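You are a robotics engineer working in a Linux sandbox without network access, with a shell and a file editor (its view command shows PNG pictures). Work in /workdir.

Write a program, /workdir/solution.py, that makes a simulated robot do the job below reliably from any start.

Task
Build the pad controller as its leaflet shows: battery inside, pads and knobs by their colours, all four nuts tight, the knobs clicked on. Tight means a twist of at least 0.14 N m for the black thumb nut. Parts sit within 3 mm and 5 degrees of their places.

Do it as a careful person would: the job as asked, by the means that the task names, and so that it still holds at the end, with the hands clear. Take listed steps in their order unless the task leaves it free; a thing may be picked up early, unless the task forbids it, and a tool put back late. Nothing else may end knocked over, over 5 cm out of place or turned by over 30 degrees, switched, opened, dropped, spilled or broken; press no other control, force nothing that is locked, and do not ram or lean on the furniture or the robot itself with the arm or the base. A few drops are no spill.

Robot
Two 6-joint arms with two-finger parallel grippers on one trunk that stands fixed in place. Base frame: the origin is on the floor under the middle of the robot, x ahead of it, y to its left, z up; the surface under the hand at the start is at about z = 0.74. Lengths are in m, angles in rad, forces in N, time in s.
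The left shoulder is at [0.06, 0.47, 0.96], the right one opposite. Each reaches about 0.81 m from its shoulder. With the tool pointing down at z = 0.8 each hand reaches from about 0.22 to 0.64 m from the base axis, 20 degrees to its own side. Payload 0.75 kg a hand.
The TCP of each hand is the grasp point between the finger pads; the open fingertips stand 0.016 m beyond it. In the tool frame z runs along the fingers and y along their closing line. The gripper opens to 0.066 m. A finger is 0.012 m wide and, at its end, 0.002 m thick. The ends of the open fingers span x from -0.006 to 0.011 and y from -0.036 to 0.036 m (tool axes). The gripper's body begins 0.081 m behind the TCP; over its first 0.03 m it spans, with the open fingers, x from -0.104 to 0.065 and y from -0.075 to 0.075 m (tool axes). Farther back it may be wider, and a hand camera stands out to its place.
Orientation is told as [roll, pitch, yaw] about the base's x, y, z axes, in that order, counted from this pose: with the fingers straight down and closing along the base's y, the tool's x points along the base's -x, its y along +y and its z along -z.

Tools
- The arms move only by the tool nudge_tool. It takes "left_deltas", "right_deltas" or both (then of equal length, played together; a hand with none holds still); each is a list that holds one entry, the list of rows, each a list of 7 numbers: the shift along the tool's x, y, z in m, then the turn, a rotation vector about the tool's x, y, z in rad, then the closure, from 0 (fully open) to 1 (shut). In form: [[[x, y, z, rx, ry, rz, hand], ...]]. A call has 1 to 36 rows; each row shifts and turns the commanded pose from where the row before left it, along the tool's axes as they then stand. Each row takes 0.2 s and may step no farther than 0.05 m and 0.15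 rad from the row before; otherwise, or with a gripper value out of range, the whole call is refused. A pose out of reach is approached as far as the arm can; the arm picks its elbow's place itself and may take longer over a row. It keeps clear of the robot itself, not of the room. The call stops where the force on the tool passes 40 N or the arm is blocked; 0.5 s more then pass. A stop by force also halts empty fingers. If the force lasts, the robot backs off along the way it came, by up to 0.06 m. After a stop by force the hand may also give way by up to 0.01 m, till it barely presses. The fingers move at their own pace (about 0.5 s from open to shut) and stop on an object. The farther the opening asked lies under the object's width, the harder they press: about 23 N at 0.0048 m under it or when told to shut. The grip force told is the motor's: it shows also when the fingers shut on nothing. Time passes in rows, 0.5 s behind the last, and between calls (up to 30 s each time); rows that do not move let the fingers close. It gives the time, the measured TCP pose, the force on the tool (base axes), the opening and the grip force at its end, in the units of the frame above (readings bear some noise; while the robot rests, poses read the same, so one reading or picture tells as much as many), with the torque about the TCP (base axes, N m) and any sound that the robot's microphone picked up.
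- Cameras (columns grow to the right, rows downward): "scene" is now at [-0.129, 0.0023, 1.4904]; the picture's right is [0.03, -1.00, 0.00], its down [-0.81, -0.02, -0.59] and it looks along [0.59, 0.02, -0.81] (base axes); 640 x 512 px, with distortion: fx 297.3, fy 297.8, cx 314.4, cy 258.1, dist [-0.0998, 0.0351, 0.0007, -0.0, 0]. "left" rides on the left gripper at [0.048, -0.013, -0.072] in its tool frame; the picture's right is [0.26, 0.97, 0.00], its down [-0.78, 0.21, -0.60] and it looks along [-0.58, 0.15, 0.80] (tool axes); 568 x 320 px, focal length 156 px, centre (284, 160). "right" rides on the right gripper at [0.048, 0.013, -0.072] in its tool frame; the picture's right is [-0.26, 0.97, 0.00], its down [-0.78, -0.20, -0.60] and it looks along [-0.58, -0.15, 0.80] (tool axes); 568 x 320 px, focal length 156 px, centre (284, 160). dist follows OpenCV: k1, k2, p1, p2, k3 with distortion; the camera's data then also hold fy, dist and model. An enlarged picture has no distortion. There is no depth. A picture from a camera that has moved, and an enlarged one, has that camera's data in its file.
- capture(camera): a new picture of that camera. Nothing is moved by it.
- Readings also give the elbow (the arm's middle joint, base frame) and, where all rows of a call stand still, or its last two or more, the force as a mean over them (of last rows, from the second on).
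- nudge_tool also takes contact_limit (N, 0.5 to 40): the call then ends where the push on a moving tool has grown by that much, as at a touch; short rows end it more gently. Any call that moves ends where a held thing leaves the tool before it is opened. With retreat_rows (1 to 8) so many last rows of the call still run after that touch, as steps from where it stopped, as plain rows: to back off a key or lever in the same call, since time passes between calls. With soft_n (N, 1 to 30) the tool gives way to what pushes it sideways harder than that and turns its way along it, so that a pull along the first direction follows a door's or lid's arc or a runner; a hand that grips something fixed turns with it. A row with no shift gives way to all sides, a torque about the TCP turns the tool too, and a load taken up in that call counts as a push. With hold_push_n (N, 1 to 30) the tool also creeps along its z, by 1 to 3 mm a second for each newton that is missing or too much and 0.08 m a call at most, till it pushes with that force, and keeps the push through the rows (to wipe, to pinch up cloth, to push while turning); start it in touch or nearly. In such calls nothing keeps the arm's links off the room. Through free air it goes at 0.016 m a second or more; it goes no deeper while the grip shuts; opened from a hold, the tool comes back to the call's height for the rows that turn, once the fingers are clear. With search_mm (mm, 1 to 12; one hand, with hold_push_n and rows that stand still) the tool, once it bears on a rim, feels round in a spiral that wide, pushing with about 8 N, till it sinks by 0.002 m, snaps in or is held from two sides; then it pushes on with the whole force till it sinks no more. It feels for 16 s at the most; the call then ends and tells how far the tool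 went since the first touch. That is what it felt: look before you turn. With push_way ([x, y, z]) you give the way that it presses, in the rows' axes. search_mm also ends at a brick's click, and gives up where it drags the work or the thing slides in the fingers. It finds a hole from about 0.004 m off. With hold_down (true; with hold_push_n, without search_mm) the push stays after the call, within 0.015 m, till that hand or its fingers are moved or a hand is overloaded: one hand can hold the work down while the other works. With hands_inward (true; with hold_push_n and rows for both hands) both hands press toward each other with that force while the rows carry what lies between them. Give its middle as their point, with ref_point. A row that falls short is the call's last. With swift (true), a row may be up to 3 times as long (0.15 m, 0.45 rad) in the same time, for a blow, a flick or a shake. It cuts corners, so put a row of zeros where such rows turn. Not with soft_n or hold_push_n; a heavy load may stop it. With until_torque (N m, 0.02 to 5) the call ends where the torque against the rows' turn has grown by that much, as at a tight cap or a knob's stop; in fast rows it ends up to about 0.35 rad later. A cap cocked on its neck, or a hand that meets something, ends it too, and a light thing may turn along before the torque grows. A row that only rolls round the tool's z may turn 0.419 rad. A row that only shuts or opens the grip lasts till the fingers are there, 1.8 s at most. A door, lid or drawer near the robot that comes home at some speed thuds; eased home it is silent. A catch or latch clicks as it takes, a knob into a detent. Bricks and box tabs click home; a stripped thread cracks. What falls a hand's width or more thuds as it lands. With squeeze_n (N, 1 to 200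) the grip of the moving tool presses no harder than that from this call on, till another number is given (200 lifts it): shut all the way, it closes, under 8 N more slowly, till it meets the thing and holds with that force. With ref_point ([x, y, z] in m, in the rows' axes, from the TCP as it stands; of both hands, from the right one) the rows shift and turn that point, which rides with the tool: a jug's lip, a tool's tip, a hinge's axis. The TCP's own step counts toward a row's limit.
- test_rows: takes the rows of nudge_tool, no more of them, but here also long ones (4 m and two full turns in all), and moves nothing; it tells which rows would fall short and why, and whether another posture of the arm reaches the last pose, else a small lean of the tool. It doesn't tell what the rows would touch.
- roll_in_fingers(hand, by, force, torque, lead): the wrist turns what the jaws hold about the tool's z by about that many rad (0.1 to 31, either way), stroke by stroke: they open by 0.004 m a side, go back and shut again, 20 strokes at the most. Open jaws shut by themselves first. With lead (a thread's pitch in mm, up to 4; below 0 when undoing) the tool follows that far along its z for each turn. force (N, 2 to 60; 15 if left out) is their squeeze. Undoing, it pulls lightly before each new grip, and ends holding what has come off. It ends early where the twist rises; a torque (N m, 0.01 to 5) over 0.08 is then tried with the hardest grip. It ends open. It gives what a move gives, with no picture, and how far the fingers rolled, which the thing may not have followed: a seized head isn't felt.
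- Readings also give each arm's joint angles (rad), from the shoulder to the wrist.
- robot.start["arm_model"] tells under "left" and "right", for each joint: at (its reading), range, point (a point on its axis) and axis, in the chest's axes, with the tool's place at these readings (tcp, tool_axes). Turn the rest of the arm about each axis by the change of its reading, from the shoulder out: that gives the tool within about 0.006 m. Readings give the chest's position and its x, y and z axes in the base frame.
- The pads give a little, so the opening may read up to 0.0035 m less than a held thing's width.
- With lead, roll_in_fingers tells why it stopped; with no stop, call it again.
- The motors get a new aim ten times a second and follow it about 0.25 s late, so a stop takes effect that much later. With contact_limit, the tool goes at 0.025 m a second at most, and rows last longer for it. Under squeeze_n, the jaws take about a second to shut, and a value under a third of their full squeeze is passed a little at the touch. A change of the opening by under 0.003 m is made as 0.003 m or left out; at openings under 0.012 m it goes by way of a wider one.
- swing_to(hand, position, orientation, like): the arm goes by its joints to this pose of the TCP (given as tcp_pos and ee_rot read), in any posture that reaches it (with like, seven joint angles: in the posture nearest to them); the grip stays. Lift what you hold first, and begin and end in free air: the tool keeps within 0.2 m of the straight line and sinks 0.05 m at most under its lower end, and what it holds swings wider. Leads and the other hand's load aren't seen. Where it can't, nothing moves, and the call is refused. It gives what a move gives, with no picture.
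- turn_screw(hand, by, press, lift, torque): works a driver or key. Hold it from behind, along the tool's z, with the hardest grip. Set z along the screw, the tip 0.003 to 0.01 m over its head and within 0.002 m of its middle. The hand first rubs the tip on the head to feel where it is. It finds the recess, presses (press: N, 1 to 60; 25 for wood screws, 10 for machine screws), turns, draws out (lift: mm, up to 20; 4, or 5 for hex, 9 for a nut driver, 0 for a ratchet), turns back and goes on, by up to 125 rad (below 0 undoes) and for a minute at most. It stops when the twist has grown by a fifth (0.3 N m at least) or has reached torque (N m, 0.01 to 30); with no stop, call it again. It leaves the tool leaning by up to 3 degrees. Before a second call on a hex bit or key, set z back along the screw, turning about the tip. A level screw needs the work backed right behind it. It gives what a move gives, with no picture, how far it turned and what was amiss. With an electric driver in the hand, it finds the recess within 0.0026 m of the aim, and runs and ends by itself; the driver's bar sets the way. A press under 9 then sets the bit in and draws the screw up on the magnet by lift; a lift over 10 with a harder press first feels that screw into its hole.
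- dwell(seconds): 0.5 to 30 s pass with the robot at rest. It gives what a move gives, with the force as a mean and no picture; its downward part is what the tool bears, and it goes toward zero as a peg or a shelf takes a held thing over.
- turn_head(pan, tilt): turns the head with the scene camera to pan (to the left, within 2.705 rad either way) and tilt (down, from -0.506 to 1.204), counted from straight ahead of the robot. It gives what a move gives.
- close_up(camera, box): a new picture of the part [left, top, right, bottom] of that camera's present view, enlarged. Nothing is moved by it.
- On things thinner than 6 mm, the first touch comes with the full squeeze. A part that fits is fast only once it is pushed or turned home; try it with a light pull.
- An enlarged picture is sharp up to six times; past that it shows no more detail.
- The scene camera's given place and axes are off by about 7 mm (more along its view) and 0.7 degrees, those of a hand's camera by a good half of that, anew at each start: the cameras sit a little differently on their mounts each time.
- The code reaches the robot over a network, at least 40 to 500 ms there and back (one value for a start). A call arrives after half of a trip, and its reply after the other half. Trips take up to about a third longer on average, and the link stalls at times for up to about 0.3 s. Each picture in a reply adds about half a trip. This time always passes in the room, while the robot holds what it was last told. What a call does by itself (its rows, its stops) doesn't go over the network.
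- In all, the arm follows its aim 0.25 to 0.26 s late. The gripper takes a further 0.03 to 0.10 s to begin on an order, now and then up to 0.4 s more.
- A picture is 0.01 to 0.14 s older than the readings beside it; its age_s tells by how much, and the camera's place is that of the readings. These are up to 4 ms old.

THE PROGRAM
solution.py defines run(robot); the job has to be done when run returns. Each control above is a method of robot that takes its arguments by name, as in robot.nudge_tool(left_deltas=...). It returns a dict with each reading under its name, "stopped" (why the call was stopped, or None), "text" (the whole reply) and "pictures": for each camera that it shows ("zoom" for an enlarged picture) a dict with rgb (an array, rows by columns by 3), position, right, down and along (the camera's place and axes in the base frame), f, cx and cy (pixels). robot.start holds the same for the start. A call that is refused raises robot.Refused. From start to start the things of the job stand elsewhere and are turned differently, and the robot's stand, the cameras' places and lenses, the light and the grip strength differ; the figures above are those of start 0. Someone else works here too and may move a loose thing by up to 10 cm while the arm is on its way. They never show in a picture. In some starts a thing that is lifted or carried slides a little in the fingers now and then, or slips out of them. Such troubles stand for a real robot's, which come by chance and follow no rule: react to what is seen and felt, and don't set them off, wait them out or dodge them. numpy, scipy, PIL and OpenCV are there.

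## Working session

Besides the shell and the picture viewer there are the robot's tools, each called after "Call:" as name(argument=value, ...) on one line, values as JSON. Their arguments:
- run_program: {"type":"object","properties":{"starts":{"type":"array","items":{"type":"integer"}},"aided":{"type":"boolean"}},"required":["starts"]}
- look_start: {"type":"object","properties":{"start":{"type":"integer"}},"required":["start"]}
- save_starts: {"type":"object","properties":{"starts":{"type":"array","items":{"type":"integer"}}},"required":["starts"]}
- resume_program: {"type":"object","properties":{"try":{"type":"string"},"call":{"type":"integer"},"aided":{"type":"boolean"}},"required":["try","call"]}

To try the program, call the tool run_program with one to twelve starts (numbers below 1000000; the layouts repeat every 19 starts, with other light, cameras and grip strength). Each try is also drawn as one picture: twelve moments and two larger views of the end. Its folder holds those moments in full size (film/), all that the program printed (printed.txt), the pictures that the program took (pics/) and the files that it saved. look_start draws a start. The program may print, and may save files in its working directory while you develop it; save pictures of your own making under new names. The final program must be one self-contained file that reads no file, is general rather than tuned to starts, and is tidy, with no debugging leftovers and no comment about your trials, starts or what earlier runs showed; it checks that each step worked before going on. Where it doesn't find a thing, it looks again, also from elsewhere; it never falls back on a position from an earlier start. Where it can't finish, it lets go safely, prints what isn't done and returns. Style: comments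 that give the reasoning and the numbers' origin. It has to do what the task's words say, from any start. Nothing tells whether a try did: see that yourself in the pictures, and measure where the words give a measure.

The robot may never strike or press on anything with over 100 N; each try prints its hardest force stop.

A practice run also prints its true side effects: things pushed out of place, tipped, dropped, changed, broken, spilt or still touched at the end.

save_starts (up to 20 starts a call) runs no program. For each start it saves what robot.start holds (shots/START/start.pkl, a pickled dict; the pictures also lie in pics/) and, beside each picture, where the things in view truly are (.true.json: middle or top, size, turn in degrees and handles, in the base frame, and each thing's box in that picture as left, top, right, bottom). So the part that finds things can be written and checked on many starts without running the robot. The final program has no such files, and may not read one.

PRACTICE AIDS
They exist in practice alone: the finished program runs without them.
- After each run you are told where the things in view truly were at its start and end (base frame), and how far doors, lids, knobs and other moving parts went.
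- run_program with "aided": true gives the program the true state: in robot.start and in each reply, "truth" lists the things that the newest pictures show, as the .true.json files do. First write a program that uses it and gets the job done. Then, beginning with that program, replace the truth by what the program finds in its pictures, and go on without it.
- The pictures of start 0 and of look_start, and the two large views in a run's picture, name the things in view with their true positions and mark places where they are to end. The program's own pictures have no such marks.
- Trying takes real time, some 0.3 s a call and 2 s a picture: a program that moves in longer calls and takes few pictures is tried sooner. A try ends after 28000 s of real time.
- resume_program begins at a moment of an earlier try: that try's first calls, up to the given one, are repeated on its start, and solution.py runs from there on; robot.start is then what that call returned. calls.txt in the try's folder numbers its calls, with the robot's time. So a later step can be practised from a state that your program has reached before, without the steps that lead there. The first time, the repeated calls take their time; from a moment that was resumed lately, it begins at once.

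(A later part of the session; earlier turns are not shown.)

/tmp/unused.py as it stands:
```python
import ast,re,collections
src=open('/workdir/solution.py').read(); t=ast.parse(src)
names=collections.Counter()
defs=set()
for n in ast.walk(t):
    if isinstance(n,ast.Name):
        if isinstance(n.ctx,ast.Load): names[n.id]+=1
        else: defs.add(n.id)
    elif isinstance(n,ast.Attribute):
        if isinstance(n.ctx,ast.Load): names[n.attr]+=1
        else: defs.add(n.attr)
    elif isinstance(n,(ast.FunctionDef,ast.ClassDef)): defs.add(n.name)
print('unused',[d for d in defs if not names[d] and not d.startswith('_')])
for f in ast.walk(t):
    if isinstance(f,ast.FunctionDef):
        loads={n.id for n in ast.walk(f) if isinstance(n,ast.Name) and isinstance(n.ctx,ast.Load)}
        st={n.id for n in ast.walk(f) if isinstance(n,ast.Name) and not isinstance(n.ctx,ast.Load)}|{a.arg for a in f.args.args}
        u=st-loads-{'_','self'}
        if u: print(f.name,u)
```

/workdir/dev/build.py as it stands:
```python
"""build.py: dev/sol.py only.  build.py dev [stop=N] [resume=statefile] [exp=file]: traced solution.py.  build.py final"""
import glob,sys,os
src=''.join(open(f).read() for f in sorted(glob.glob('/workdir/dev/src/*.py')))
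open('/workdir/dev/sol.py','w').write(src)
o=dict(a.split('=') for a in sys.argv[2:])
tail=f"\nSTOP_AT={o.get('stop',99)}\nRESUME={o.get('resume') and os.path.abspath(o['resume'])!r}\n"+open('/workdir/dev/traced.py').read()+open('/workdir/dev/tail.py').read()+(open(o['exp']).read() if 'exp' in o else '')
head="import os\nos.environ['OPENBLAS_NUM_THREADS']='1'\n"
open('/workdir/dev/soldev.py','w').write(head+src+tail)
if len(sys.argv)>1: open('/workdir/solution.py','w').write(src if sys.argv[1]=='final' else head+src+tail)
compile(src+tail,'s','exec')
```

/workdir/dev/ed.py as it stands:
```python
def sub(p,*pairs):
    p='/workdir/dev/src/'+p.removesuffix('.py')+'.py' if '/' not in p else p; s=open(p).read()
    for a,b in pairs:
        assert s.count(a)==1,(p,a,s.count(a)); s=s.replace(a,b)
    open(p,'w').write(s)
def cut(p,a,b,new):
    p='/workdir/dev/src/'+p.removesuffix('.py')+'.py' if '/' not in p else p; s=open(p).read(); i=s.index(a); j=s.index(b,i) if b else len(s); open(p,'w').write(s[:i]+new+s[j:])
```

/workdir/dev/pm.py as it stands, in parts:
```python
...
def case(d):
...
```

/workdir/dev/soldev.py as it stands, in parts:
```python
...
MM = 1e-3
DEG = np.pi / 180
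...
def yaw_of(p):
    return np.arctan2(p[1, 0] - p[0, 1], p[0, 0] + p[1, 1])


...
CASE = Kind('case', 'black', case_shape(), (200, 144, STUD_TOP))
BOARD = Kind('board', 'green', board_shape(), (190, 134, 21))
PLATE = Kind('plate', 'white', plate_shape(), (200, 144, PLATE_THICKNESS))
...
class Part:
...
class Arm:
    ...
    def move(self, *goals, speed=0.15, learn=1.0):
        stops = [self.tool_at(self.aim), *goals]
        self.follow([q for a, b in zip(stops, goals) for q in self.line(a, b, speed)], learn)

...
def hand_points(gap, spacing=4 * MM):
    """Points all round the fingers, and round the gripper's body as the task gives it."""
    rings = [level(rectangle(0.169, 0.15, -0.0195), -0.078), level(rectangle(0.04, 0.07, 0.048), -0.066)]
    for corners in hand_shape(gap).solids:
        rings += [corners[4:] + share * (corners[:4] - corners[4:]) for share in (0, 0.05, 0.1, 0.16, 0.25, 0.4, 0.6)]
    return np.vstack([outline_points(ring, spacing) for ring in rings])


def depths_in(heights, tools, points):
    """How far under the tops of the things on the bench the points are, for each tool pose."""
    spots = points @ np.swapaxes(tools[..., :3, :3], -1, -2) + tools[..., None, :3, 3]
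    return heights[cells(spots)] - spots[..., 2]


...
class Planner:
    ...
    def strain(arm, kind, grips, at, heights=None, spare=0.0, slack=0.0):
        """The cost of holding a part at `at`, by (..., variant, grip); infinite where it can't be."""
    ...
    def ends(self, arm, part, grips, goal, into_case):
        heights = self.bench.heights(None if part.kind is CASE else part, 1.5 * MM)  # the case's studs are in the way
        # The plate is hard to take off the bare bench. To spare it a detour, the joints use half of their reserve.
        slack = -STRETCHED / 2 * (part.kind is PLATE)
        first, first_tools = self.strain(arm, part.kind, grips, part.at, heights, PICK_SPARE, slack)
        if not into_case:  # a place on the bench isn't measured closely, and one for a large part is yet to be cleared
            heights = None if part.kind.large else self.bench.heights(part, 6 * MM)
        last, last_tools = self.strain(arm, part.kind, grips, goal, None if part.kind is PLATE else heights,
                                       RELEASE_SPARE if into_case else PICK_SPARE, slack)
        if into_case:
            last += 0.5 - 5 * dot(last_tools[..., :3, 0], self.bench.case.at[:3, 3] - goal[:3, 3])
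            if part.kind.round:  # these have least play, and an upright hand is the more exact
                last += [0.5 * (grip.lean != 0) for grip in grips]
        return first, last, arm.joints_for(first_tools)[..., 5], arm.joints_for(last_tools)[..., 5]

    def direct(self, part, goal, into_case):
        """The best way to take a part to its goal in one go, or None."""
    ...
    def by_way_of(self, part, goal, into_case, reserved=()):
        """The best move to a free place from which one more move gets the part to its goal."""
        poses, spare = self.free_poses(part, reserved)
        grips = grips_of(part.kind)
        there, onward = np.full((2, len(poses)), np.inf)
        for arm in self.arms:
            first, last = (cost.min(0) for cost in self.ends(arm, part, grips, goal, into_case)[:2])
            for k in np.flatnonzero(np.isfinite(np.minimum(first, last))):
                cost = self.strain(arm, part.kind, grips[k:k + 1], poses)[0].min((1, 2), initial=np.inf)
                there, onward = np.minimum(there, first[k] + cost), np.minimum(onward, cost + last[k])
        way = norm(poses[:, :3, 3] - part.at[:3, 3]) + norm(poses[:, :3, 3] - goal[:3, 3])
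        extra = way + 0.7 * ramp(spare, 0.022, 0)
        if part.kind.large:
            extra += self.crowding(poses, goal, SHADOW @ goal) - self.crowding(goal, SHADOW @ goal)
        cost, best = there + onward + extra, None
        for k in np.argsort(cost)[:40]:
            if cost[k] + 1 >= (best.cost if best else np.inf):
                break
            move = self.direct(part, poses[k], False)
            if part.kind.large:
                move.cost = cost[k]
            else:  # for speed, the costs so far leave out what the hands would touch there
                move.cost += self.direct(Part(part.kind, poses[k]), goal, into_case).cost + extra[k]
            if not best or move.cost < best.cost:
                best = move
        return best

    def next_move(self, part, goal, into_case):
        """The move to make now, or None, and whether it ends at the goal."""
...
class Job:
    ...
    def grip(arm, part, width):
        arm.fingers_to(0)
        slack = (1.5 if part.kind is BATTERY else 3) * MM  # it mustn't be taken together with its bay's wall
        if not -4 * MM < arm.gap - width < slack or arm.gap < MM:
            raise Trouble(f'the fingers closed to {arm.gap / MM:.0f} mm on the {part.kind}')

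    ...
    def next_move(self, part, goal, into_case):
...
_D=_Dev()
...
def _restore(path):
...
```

```bash
cd /workdir && grep -n -B14 -A4 "passed its limit" runs/049_start41/trace.txt | cut -c1-190 | head -40
```

```text
646- 674   1164     fingers_to 66.00 = None gap 65.7 tool(504.2 181.6 59.8 y89.8 t0.2)  
647- 675   1164       fit#179 sight s0.97 L91 d[-1.9 -4.3 -0.6  0.1 -0.1  0. ]
648- 675   1164     sight left purple knob(500.0 180.0 0.0 y90.0 t0.0) = None (504.3 178.0 -0.2 y90.0 t0.0)   
649- 675   1164 > pick plate(615.2 -113.6 18.7 y-88.4 t0.1) move right c7.8 lean36 at[ 15.6 -20.    0.2] gy0 ->(375.0 160.0 0.0 y-90.0 t0.0)
650- 678   1177     fit#180 sight s0.98 L1846 d[ 0.1 -0.4  0.4  0.  -0.2 -0.1]
651- 678   1177   sight right plate(615.2 -113.6 18.7 y-88.4 t0.1) = None (614.8 -113.7 19.0 y-88.4 t0.1) true-est [ 2.2 -2.3 -1. ] y-89.0 t0  
652- 680   1181   settle (595.6 -142.5 45.9 y-88.4 t35.9) 1.80 = 0.67  [2 calls] 
653- 681   1182   settle (595.6 -142.5 33.9 y-88.4 t35.9) 1.20 = 0.85   
654- 684   1186   fingers_to 0 = None gap 14.1 tool(596.7 -142.1 28.7 y-88.2 t36.1)  
655- 686   1187     fit#181 sight_load s0.91 L1024 d[-0.1 -0.1  0.2  0.2  0.3  0. ]
656- 686   1187   sight_load right = None held tip-in-part [ 15.3 -19.9  -1. ] up-in-tool [36.   0.1] gap 14.1 true-est [ 1.6 -3.  -1.4] y-89.0 t1  
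657- 686   1187 > set_down right (375.0 160.0 0.0 y-90.0 t0.0)
658- 688   1193     fit#182 sight_load s0.90 L1024 d[-0.  0. -0. -0. -0. -0.]
659- 688   1193   sight_load right = None held tip-in-part [ 15.3 -19.9  -1. ] up-in-tool [36.   0.1] gap 14.1 true-est [ 4.9 -0.2  0.6] y-91.0 t1  
660: 692   1200   !! nudge_tool stopped in row 2 (right hand): the force on the tool passed its limit at 48 N (the readings are from after the stop); the commanded pose is now the measured o
661: 692   1200   TROUBLE settle the right arm stopped in row 2 (right hand): the force on the tool passed its limit at 48 N (the readings are from after the stop)
662- 692   1200 > let_go 
663- 693   1201   > set_down right (614.8 -113.7 19.0 y-88.4 t0.1)
664- 695   1206       fit#183 sight_load s0.92 L1024 d[ 0. -0. -0.  0.  0. -0.]
665- 695   1206     sight_load right = None held tip-in-part [ 15.3 -19.9  -1. ] up-in-tool [36.   0.1] gap 14.1 true-est [ 2.8 -2.  -0.7] y-89.0 t0  
```

```bash
cd /workdir && sed -n 666,712p runs/049_start41/trace.txt | cut -c1-170 | grep -v "fit#"; sed -n 690,694p runs/049_start41/calls.txt | cut -c1-400; python dev/pics.py 049_start41 list 1186 1202
```

```text
 697   1210     settle (595.7 -142.2 32.7 y-88.2 t35.9) 2.00 = 0.88  [2 calls] 
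 700   1213     lower right (595.7 -142.2 28.7 y-88.2 t35.9) = 0.08 F[-8.6 -4.2  2.7] tool(597.8 -141.5 28.8 y-88.4 t36.1) [3 calls] 
 702   1216     fingers_to 25.10 = None gap 25.1 tool(598.0 -141.4 29.1 y-88.4 t36.0)  
 704   1220     fingers_to 66.00 = None gap 66.1 tool(598.6 -140.8 72.9 y-88.0 t36.2)  
 705   1220     sight right plate(614.8 -113.7 19.0 y-88.4 t0.1) = None (617.2 -113.2 18.8 y-88.8 t0.1) true-est [ 1.8 -1.8 -0.8] y-89.0 t0  
 705   1220   > look_round 
 706   1226     > survey 
 712   1226     survey  = None case(389.2 -46.8 -0.3 y90.0 t0.1); plate(617.9 -113.0 18.6 y-88.8 t0.1); orange knob(421.5 -258.5 -0.0 y0.0 t0.0); orange knob(381.1 -218.6
 712   1226 STEP 10 slot plate [0. 0.]
 712   1226 by_way_of plate(617.9 -113.0 18.6 y-88.8 t0.1) (389.2 -46.9 36.6 y90.0 t0.1) True = move right c7.3 lean36 at[ 15.6 -20.    0.2] gy0 ->(375.0 160.0 0.0 y-90.0
 712   1226 next_move plate(617.9 -113.0 18.6 y-88.8 t0.1) (389.2 -46.9 36.6 y90.0 t0.1) True = move right c7.3 lean36 at[ 15.6 -20.    0.2] gy0 ->(375.0 160.0 0.0 y-90.0
 712   1226 > pick plate(617.9 -113.0 18.6 y-88.8 t0.1) move right c7.3 lean36 at[ 15.6 -20.    0.2] gy0 ->(375.0 160.0 0.0 y-90.0 t0.0)
 714   1238   sight right plate(617.9 -113.0 18.6 y-88.8 t0.1) = None (617.3 -113.1 19.2 y-88.8 t0.1) true-est [ 1.7 -1.9 -1.2] y-89.0 t0  
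 717   1243   settle (598.0 -141.8 46.1 y-88.8 t35.9) 1.80 = 0.64  [3 calls] 
 718   1245   settle (598.0 -141.8 34.1 y-88.8 t35.9) 1.20 = 0.82   
 722   1250   fingers_to 0 = None gap 14.4 tool(595.0 -143.1 29.5 y-88.9 t35.4)  
 724   1251   sight_load right = None held tip-in-part [ 16.7 -20.   -0.3] up-in-tool [35.6 -0.7] gap 14.4 true-est [ 1.5 -2.5 -0.5] y-89.0 t0  
 724   1251 > set_down right (375.0 160.0 0.0 y-90.0 t0.0)
 726   1257   sight_load right = None held tip-in-part [ 16.7 -20.   -0.3] up-in-tool [35.7 -0.6] gap 14.4 true-est [4.7 0.2 0.4] y-90.0 t1  
 733   1269   settle (355.2 130.7 14.3 y-89.7 t35.7) 2.00 = 6.54  [7 calls] 
 734   1270   lower right (355.2 130.7 10.3 y-89.7 t35.7) = 17.12 F[-2.6 -4.3  8.4] tool(358.1 133.6 27.5 y-89.6 t36.5)  
 736   1272   fingers_to 25.40 = None gap 25.5 tool(361.3 135.3 31.1 y-89.5 t37.0)  
 738   1276   fingers_to 66.00 = None gap 65.4 tool(365.5 136.5 82.1 y-89.4 t37.7)  
 739   1276   sight right plate(375.0 160.0 0.0 y-90.0 t0.0) = None (380.2 164.0 -0.5 y-90.0 t0.2) true-est [ 4.8 -1.   0.5] y-90.0 t0  
 739   1276 by_way_of plate(380.2 164.0 -0.5 y-90.0 t0.2) (389.2 -46.9 36.6 y90.0 t0.1) True = move left c7.7 lean0 at[ 0.   2.  -2.7] gy90 ->(400.0 185.0 0.0 y-90.0 t0.0
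 739   1276 next_move plate(380.2 164.0 -0.5 y-90.0 t0.2) (389.2 -46.9 36.6 y90.0 t0.1) True = move left c7.5 lean20 at[ 16.6 -20.   -1. ] gy0 ->(389.2 -46.9 36.6 y90.0 t
 742   1290 sight left case(389.2 -46.8 -0.3 y90.0 t0.1) = None (388.5 -47.3 0.9 y90.0 t0.3) true-est [ 1.4 -0.7 -1.5] y90.0 t0  
 742   1290 > pick plate(380.2 164.0 -0.5 y-90.0 t0.2) move left c7.5 lean20 at[ 16.6 -20.   -1. ] gy0 ->(389.2 -46.9 36.6 y90.0 t0.1)
690 1196.9 s nudge_tool
691 1198.3 s nudge_tool
692 1199.8 s nudge_tool
693 1201.3 s nudge_tool
694 1206.1 s nudge_tool
688@1194 418,425,122 | 690@1197 439,-29,145 | 691@1198 439,-29,145
```

```bash
cd /workdir && grep -n "def heights" -A14 dev/src/70_bench.py; grep -n "def relief" -A14 dev/src/*.py; grep -n "def parts" -B1 -A4 dev/src/70_bench.py; grep -h "> pick \(board\|plate\)" runs/04[0-9]_start*/trace.txt | grep " 0.0 y[-0-9.]* t0.0)$" | wc -l;  grep -c "> pick \(board\|plate\).* 0.0 y[-0-9.]* t0.0)$" runs/0[34][0-9]_start*/trace.txt | grep -v ":0" | tr '\n' ' '
```

```text
200:    def heights(self, without, margin):
201-        """The plan of how high things reach, widened by a margin."""
202-        floor = TABLE + 0.02 * self.clutter  # stands and piano keys are no higher
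203-        return cv2.dilate(relief([part for part in self.parts if part is not without], floor), disc(margin))
204-
205-    def likely_spots(self, view, covers, colour):
206-        """Where a view shows this colour, a small part's half height over the bench or the case."""
207-        heights = cv2.morphologyEx(relief([self.case], TABLE), cv2.MORPH_OPEN, disc(4 * MM))  # nothing stays on a pin
208-        spots = np.dstack([PLAN_POINTS, cv2.dilate(heights, disc(4 * MM)) + 8 * MM])[::3, ::3].reshape(-1, 3)
209-        eye = view.at[:3, 3]
210-        spots = spots[view.contains(view.project(spots)) & within_reach(spots)]
211-        for shape, at, _ in covers:
212-            spots = spots[~shape.hides(apply(inverse(at), spots), apply(inverse(at), eye))]
213-        if not len(spots):
214-            return
dev/src/50_finding.py:26:def relief(parts, floor):
dev/src/50_finding.py-27-    heights = np.zeros(PLAN_SIZE, np.float32) + np.float32(floor)
dev/src/50_finding.py-28-    solids = [apply(part.at, corners) for part in parts for corners in part.shape.solids]
dev/src/50_finding.py-29-    for corners in sorted(solids, key=lambda corners: corners[:, 2].max()):
dev/src/50_finding.py-30-        paint(heights, corners, corners[:, 2].max())
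dev/src/50_finding.py-31-    return heights
dev/src/50_finding.py-32-
dev/src/50_finding.py-33-
dev/src/50_finding.py-34-def within_reach(points):
dev/src/50_finding.py-35-    """Beyond the arms' reach stand the leaflets, whose pictures of parts would pass for parts."""
dev/src/50_finding.py-36-    return np.min([norm(points[..., :2] - at[:2]) for at in SHOULDERS.values()], 0) < 0.76
dev/src/50_finding.py-37-
dev/src/50_finding.py-38-
dev/src/50_finding.py-39-def disc(radius):
dev/src/50_finding.py-40-    reach = int(radius / CELL)
55-    @property
56:    def parts(self):
57-        return [self.case, *self.loose]
58-
59-    @property
60-    def to_do(self):
3
runs/049_start41/trace.txt:2 runs/049_start60/trace.txt:1 
```

```bash
cd /workdir && grep -n -B12 -A3 "passed its limit" runs/049_start22/trace.txt | grep -v "fit#" | cut -c1-190 | head -24
```

```text
980-1021   1160   roll 100.00 = None Tz 0.24 gap 19.9 tool(449.3 -208.7 60.2 y-89.1 t0.5)  
981-1022   1161   roll 100.00 = None Tz 0.12 gap 19.9 tool(449.3 -207.5 60.1 y-95.4 t0.4)  
982-1024   1163   fingers_to 28.00 = None gap 27.9 tool(449.0 -207.2 60.1 y-95.8 t0.4)  
983-1024   1163   nip right slot nut [86. 58.] nut(449.0 -207.8 41.3 y-89.1 t0.9) = 240.00  [15 calls] 
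984-1026   1165   fingers_to 66.00 = None gap 65.9 tool(448.9 -206.2 101.5 y-95.9 t0.4)  
985-1026   1165 STEP 13 slot nut [ 86. -58.]
986-1026   1165 next_move nut(538.6 -276.9 0.0 y0.0 t0.0) (332.9 -209.5 39.9 y-89.0 t0.1) True = move right c0.1 lean0 at[0. 0. 5.] gy0 ->(332.9 -209.5 39.9 y-89.0 t0.1) True   
987-1026   1165 > pick nut(538.6 -276.9 0.0 y0.0 t0.0) move right c0.1 lean0 at[0. 0. 5.] gy0 ->(332.9 -209.5 39.9 y-89.0 t0.1)
989-1028   1168   sight right nut(538.6 -276.9 0.0 y-120.0 t0.0) = None (538.4 -276.9 0.6 y-120.0 t0.0) true-est [ 3.6  4.9 -1.1] y-30.0 t0  
990-1029   1169   settle (536.4 -280.4 37.6 y-120.0 t0.0) 1.80 = 1.15   
991-1036   1176   settle (536.4 -280.4 25.6 y-120.0 t0.0) 1.20 = 4.81  [7 calls] 
992:1038   1177   !! nudge_tool stopped in row 1 (right hand): the force on the tool passed its limit at 40 N (the readings are from after the stop); the commanded pose is now the measured o
993:1038   1177   TROUBLE fingers_to the right arm stopped in row 1 (right hand): the force on the tool passed its limit at 40 N (the readings are from after the stop)
994-1038   1177 > let_go 
995-1040   1180   fingers_to 66.00 = None gap 65.8 tool(547.6 -285.9 84.8 y-121.1 t2.6)  
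996-1040   1180   > look_round 
```

```bash
cd /workdir && cp -r dev/src dev/src_bak17 && cat > /tmp/e2.py <<'EOF'
import sys; sys.path.insert(0,'dev')
from ed import *
sub('75_planning',
("""        if not into_case:  # a place on the bench isn't measured closely, and one for a large part is yet to be cleared
            heights = None if part.kind.large else self.bench.heights(part, 6 * MM)
        last, last_tools = self.strain(arm, part.kind, grips, goal, None if part.kind is PLATE else heights,
""",
"""        if part.kind is (PLATE if into_case else CASE):  # the fingers go beside the pads; the place is yet to be cleared
            heights = None
        elif not into_case:  # a place on the bench isn't measured closely
            heights = self.bench.heights(part, 6 * MM)
        last, last_tools = self.strain(arm, part.kind, grips, goal, heights,
"""),
("""            if part.kind.large:
                move.cost = cost[k]
""","""            if part.kind is CASE:
                move.cost = cost[k]
"""))
EOF
python /tmp/e2.py; python dev/build.py >/dev/null; cat > /tmp/m4.py <<'EOF'
import sys,glob,time; sys.path.insert(0,'dev')
import numpy as np, soldev as S
from soldev import *
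S._D.robot=None; S._D.txt=open('/dev/null','w'); np.set_printoptions(precision=2,suppress=True)
def show(m): return m and (m.arm.side,round(float(m.cost),1),round(m.grip.lean/DEG),np.round(m.goal[:2,3]*1e3),round(yaw_of(m.goal)/DEG))
for run in ('049_start41','049_start60','049_start307','049_start309'):
  for n,kind in ((10,PLATE),(1,BOARD)):
    job=S._restore(sorted(glob.glob(f'runs/{run}/state_*slot{n}.pkl'))[0]); P=job.planner; b=job.bench
    part=[p for p in b.loose if p.kind is kind][0]; goal=b.case.at@b.slots[n].at
    t=time.time(); m,last=P.next_move(part,goal,True); t=time.time()-t
    d=P.by_way_of(part,goal,True); s=''
    if d:
        s=round(depths_in(b.heights(part,0.002),d.goal@d.grip.tool,hand_points(0.025)).max()*1e3,1)
        s=(s,show(P.direct(Part(kind,d.goal),goal,True)))
    print(run,kind,show(m),last,round(t,1),'| detour',show(d),s)
EOF
python /tmp/m4.py
```

```text
049_start41 plate ('right', 25.3, -36, array([ 400., -240.]), 0) False 3.9 | detour ('right', 25.3, -36, array([ 400., -240.]), 0) (np.float64(2.7), ('right', 6.3, 0, array([388., -48.]), 90))
049_start41 board ('left', 1.0, -10, array([389., -48.]), 90) True 0.3 | detour ('left', 1.4, 0, array([475., 160.]), 0) (np.float64(-2.6), ('left', 0.9, 10, array([389., -48.]), 90))
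049_start60 plate ('right', 19.0, -28, array([ 400., -240.]), 180) False 4.0 | detour ('right', 19.0, -28, array([ 400., -240.]), 180) (np.float64(2.7), ('right', 6.3, 0, array([393., -42.]), 90))
049_start60 board ('left', 0.9, -10, array([393., -42.]), 90) True 0.3 | detour ('left', 2.5, 10, array([600., 135.]), 90) (np.float64(-2.6), ('left', 1.1, 10, array([393., -42.]), 90))
049_start307 plate ('right', 3.3, -28, array([381., -41.]), 90) True 0.2 | detour None 
049_start307 board ('left', 1.0, -10, array([382., -40.]), 90) True 0.3 | detour ('left', 2.0, -10, array([575., 160.]), 90) (np.float64(-2.6), ('left', 0.9, 10, array([382., -40.]), 90))
049_start309 plate ('right', 0.9, -10, array([358., -49.]), 90) True 0.2 | detour ('right', 17.2, -28, array([350., 160.]), -90) (np.float64(2.7), ('left', 6.6, 10, array([358., -49.]), 90))
049_start309 board ('left', 1.4, -20, array([358., -49.]), 90) True 0.3 | detour ('left', 2.4, 20, array([575.,  85.]), 90) (np.float64(-2.6), ('left', 0.8, -10, array([358., -49.]), 90))
```

```bash
cd /workdir && cat > /tmp/e3.py <<'EOF'
import sys; sys.path.insert(0,'dev')
from ed import *
sub('75_planning',
("""        if part.kind is (PLATE if into_case else CASE):  # the fingers go beside the pads; the place is yet to be cleared
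            heights = None
""",
"""        if part.kind is (PLATE if into_case else CASE):
            heights = None  # with the plate, the fingers are meant to go among the pads; the case's place gets cleared
"""))
EOF
python /tmp/e3.py; python dev/build.py final; awk 'length>120' solution.py | wc -l; python /tmp/unused.py; grep -n -i "start [0-9]\|trial\|run 0\|layout\|debug\|open(\|pickle\|truth" solution.py | head; wc -l solution.py; cp solution.py dev/solution_run050.py; cp -r dev/src dev/src_bak18
```

```text
0
unused ['run']
2390 solution.py
```

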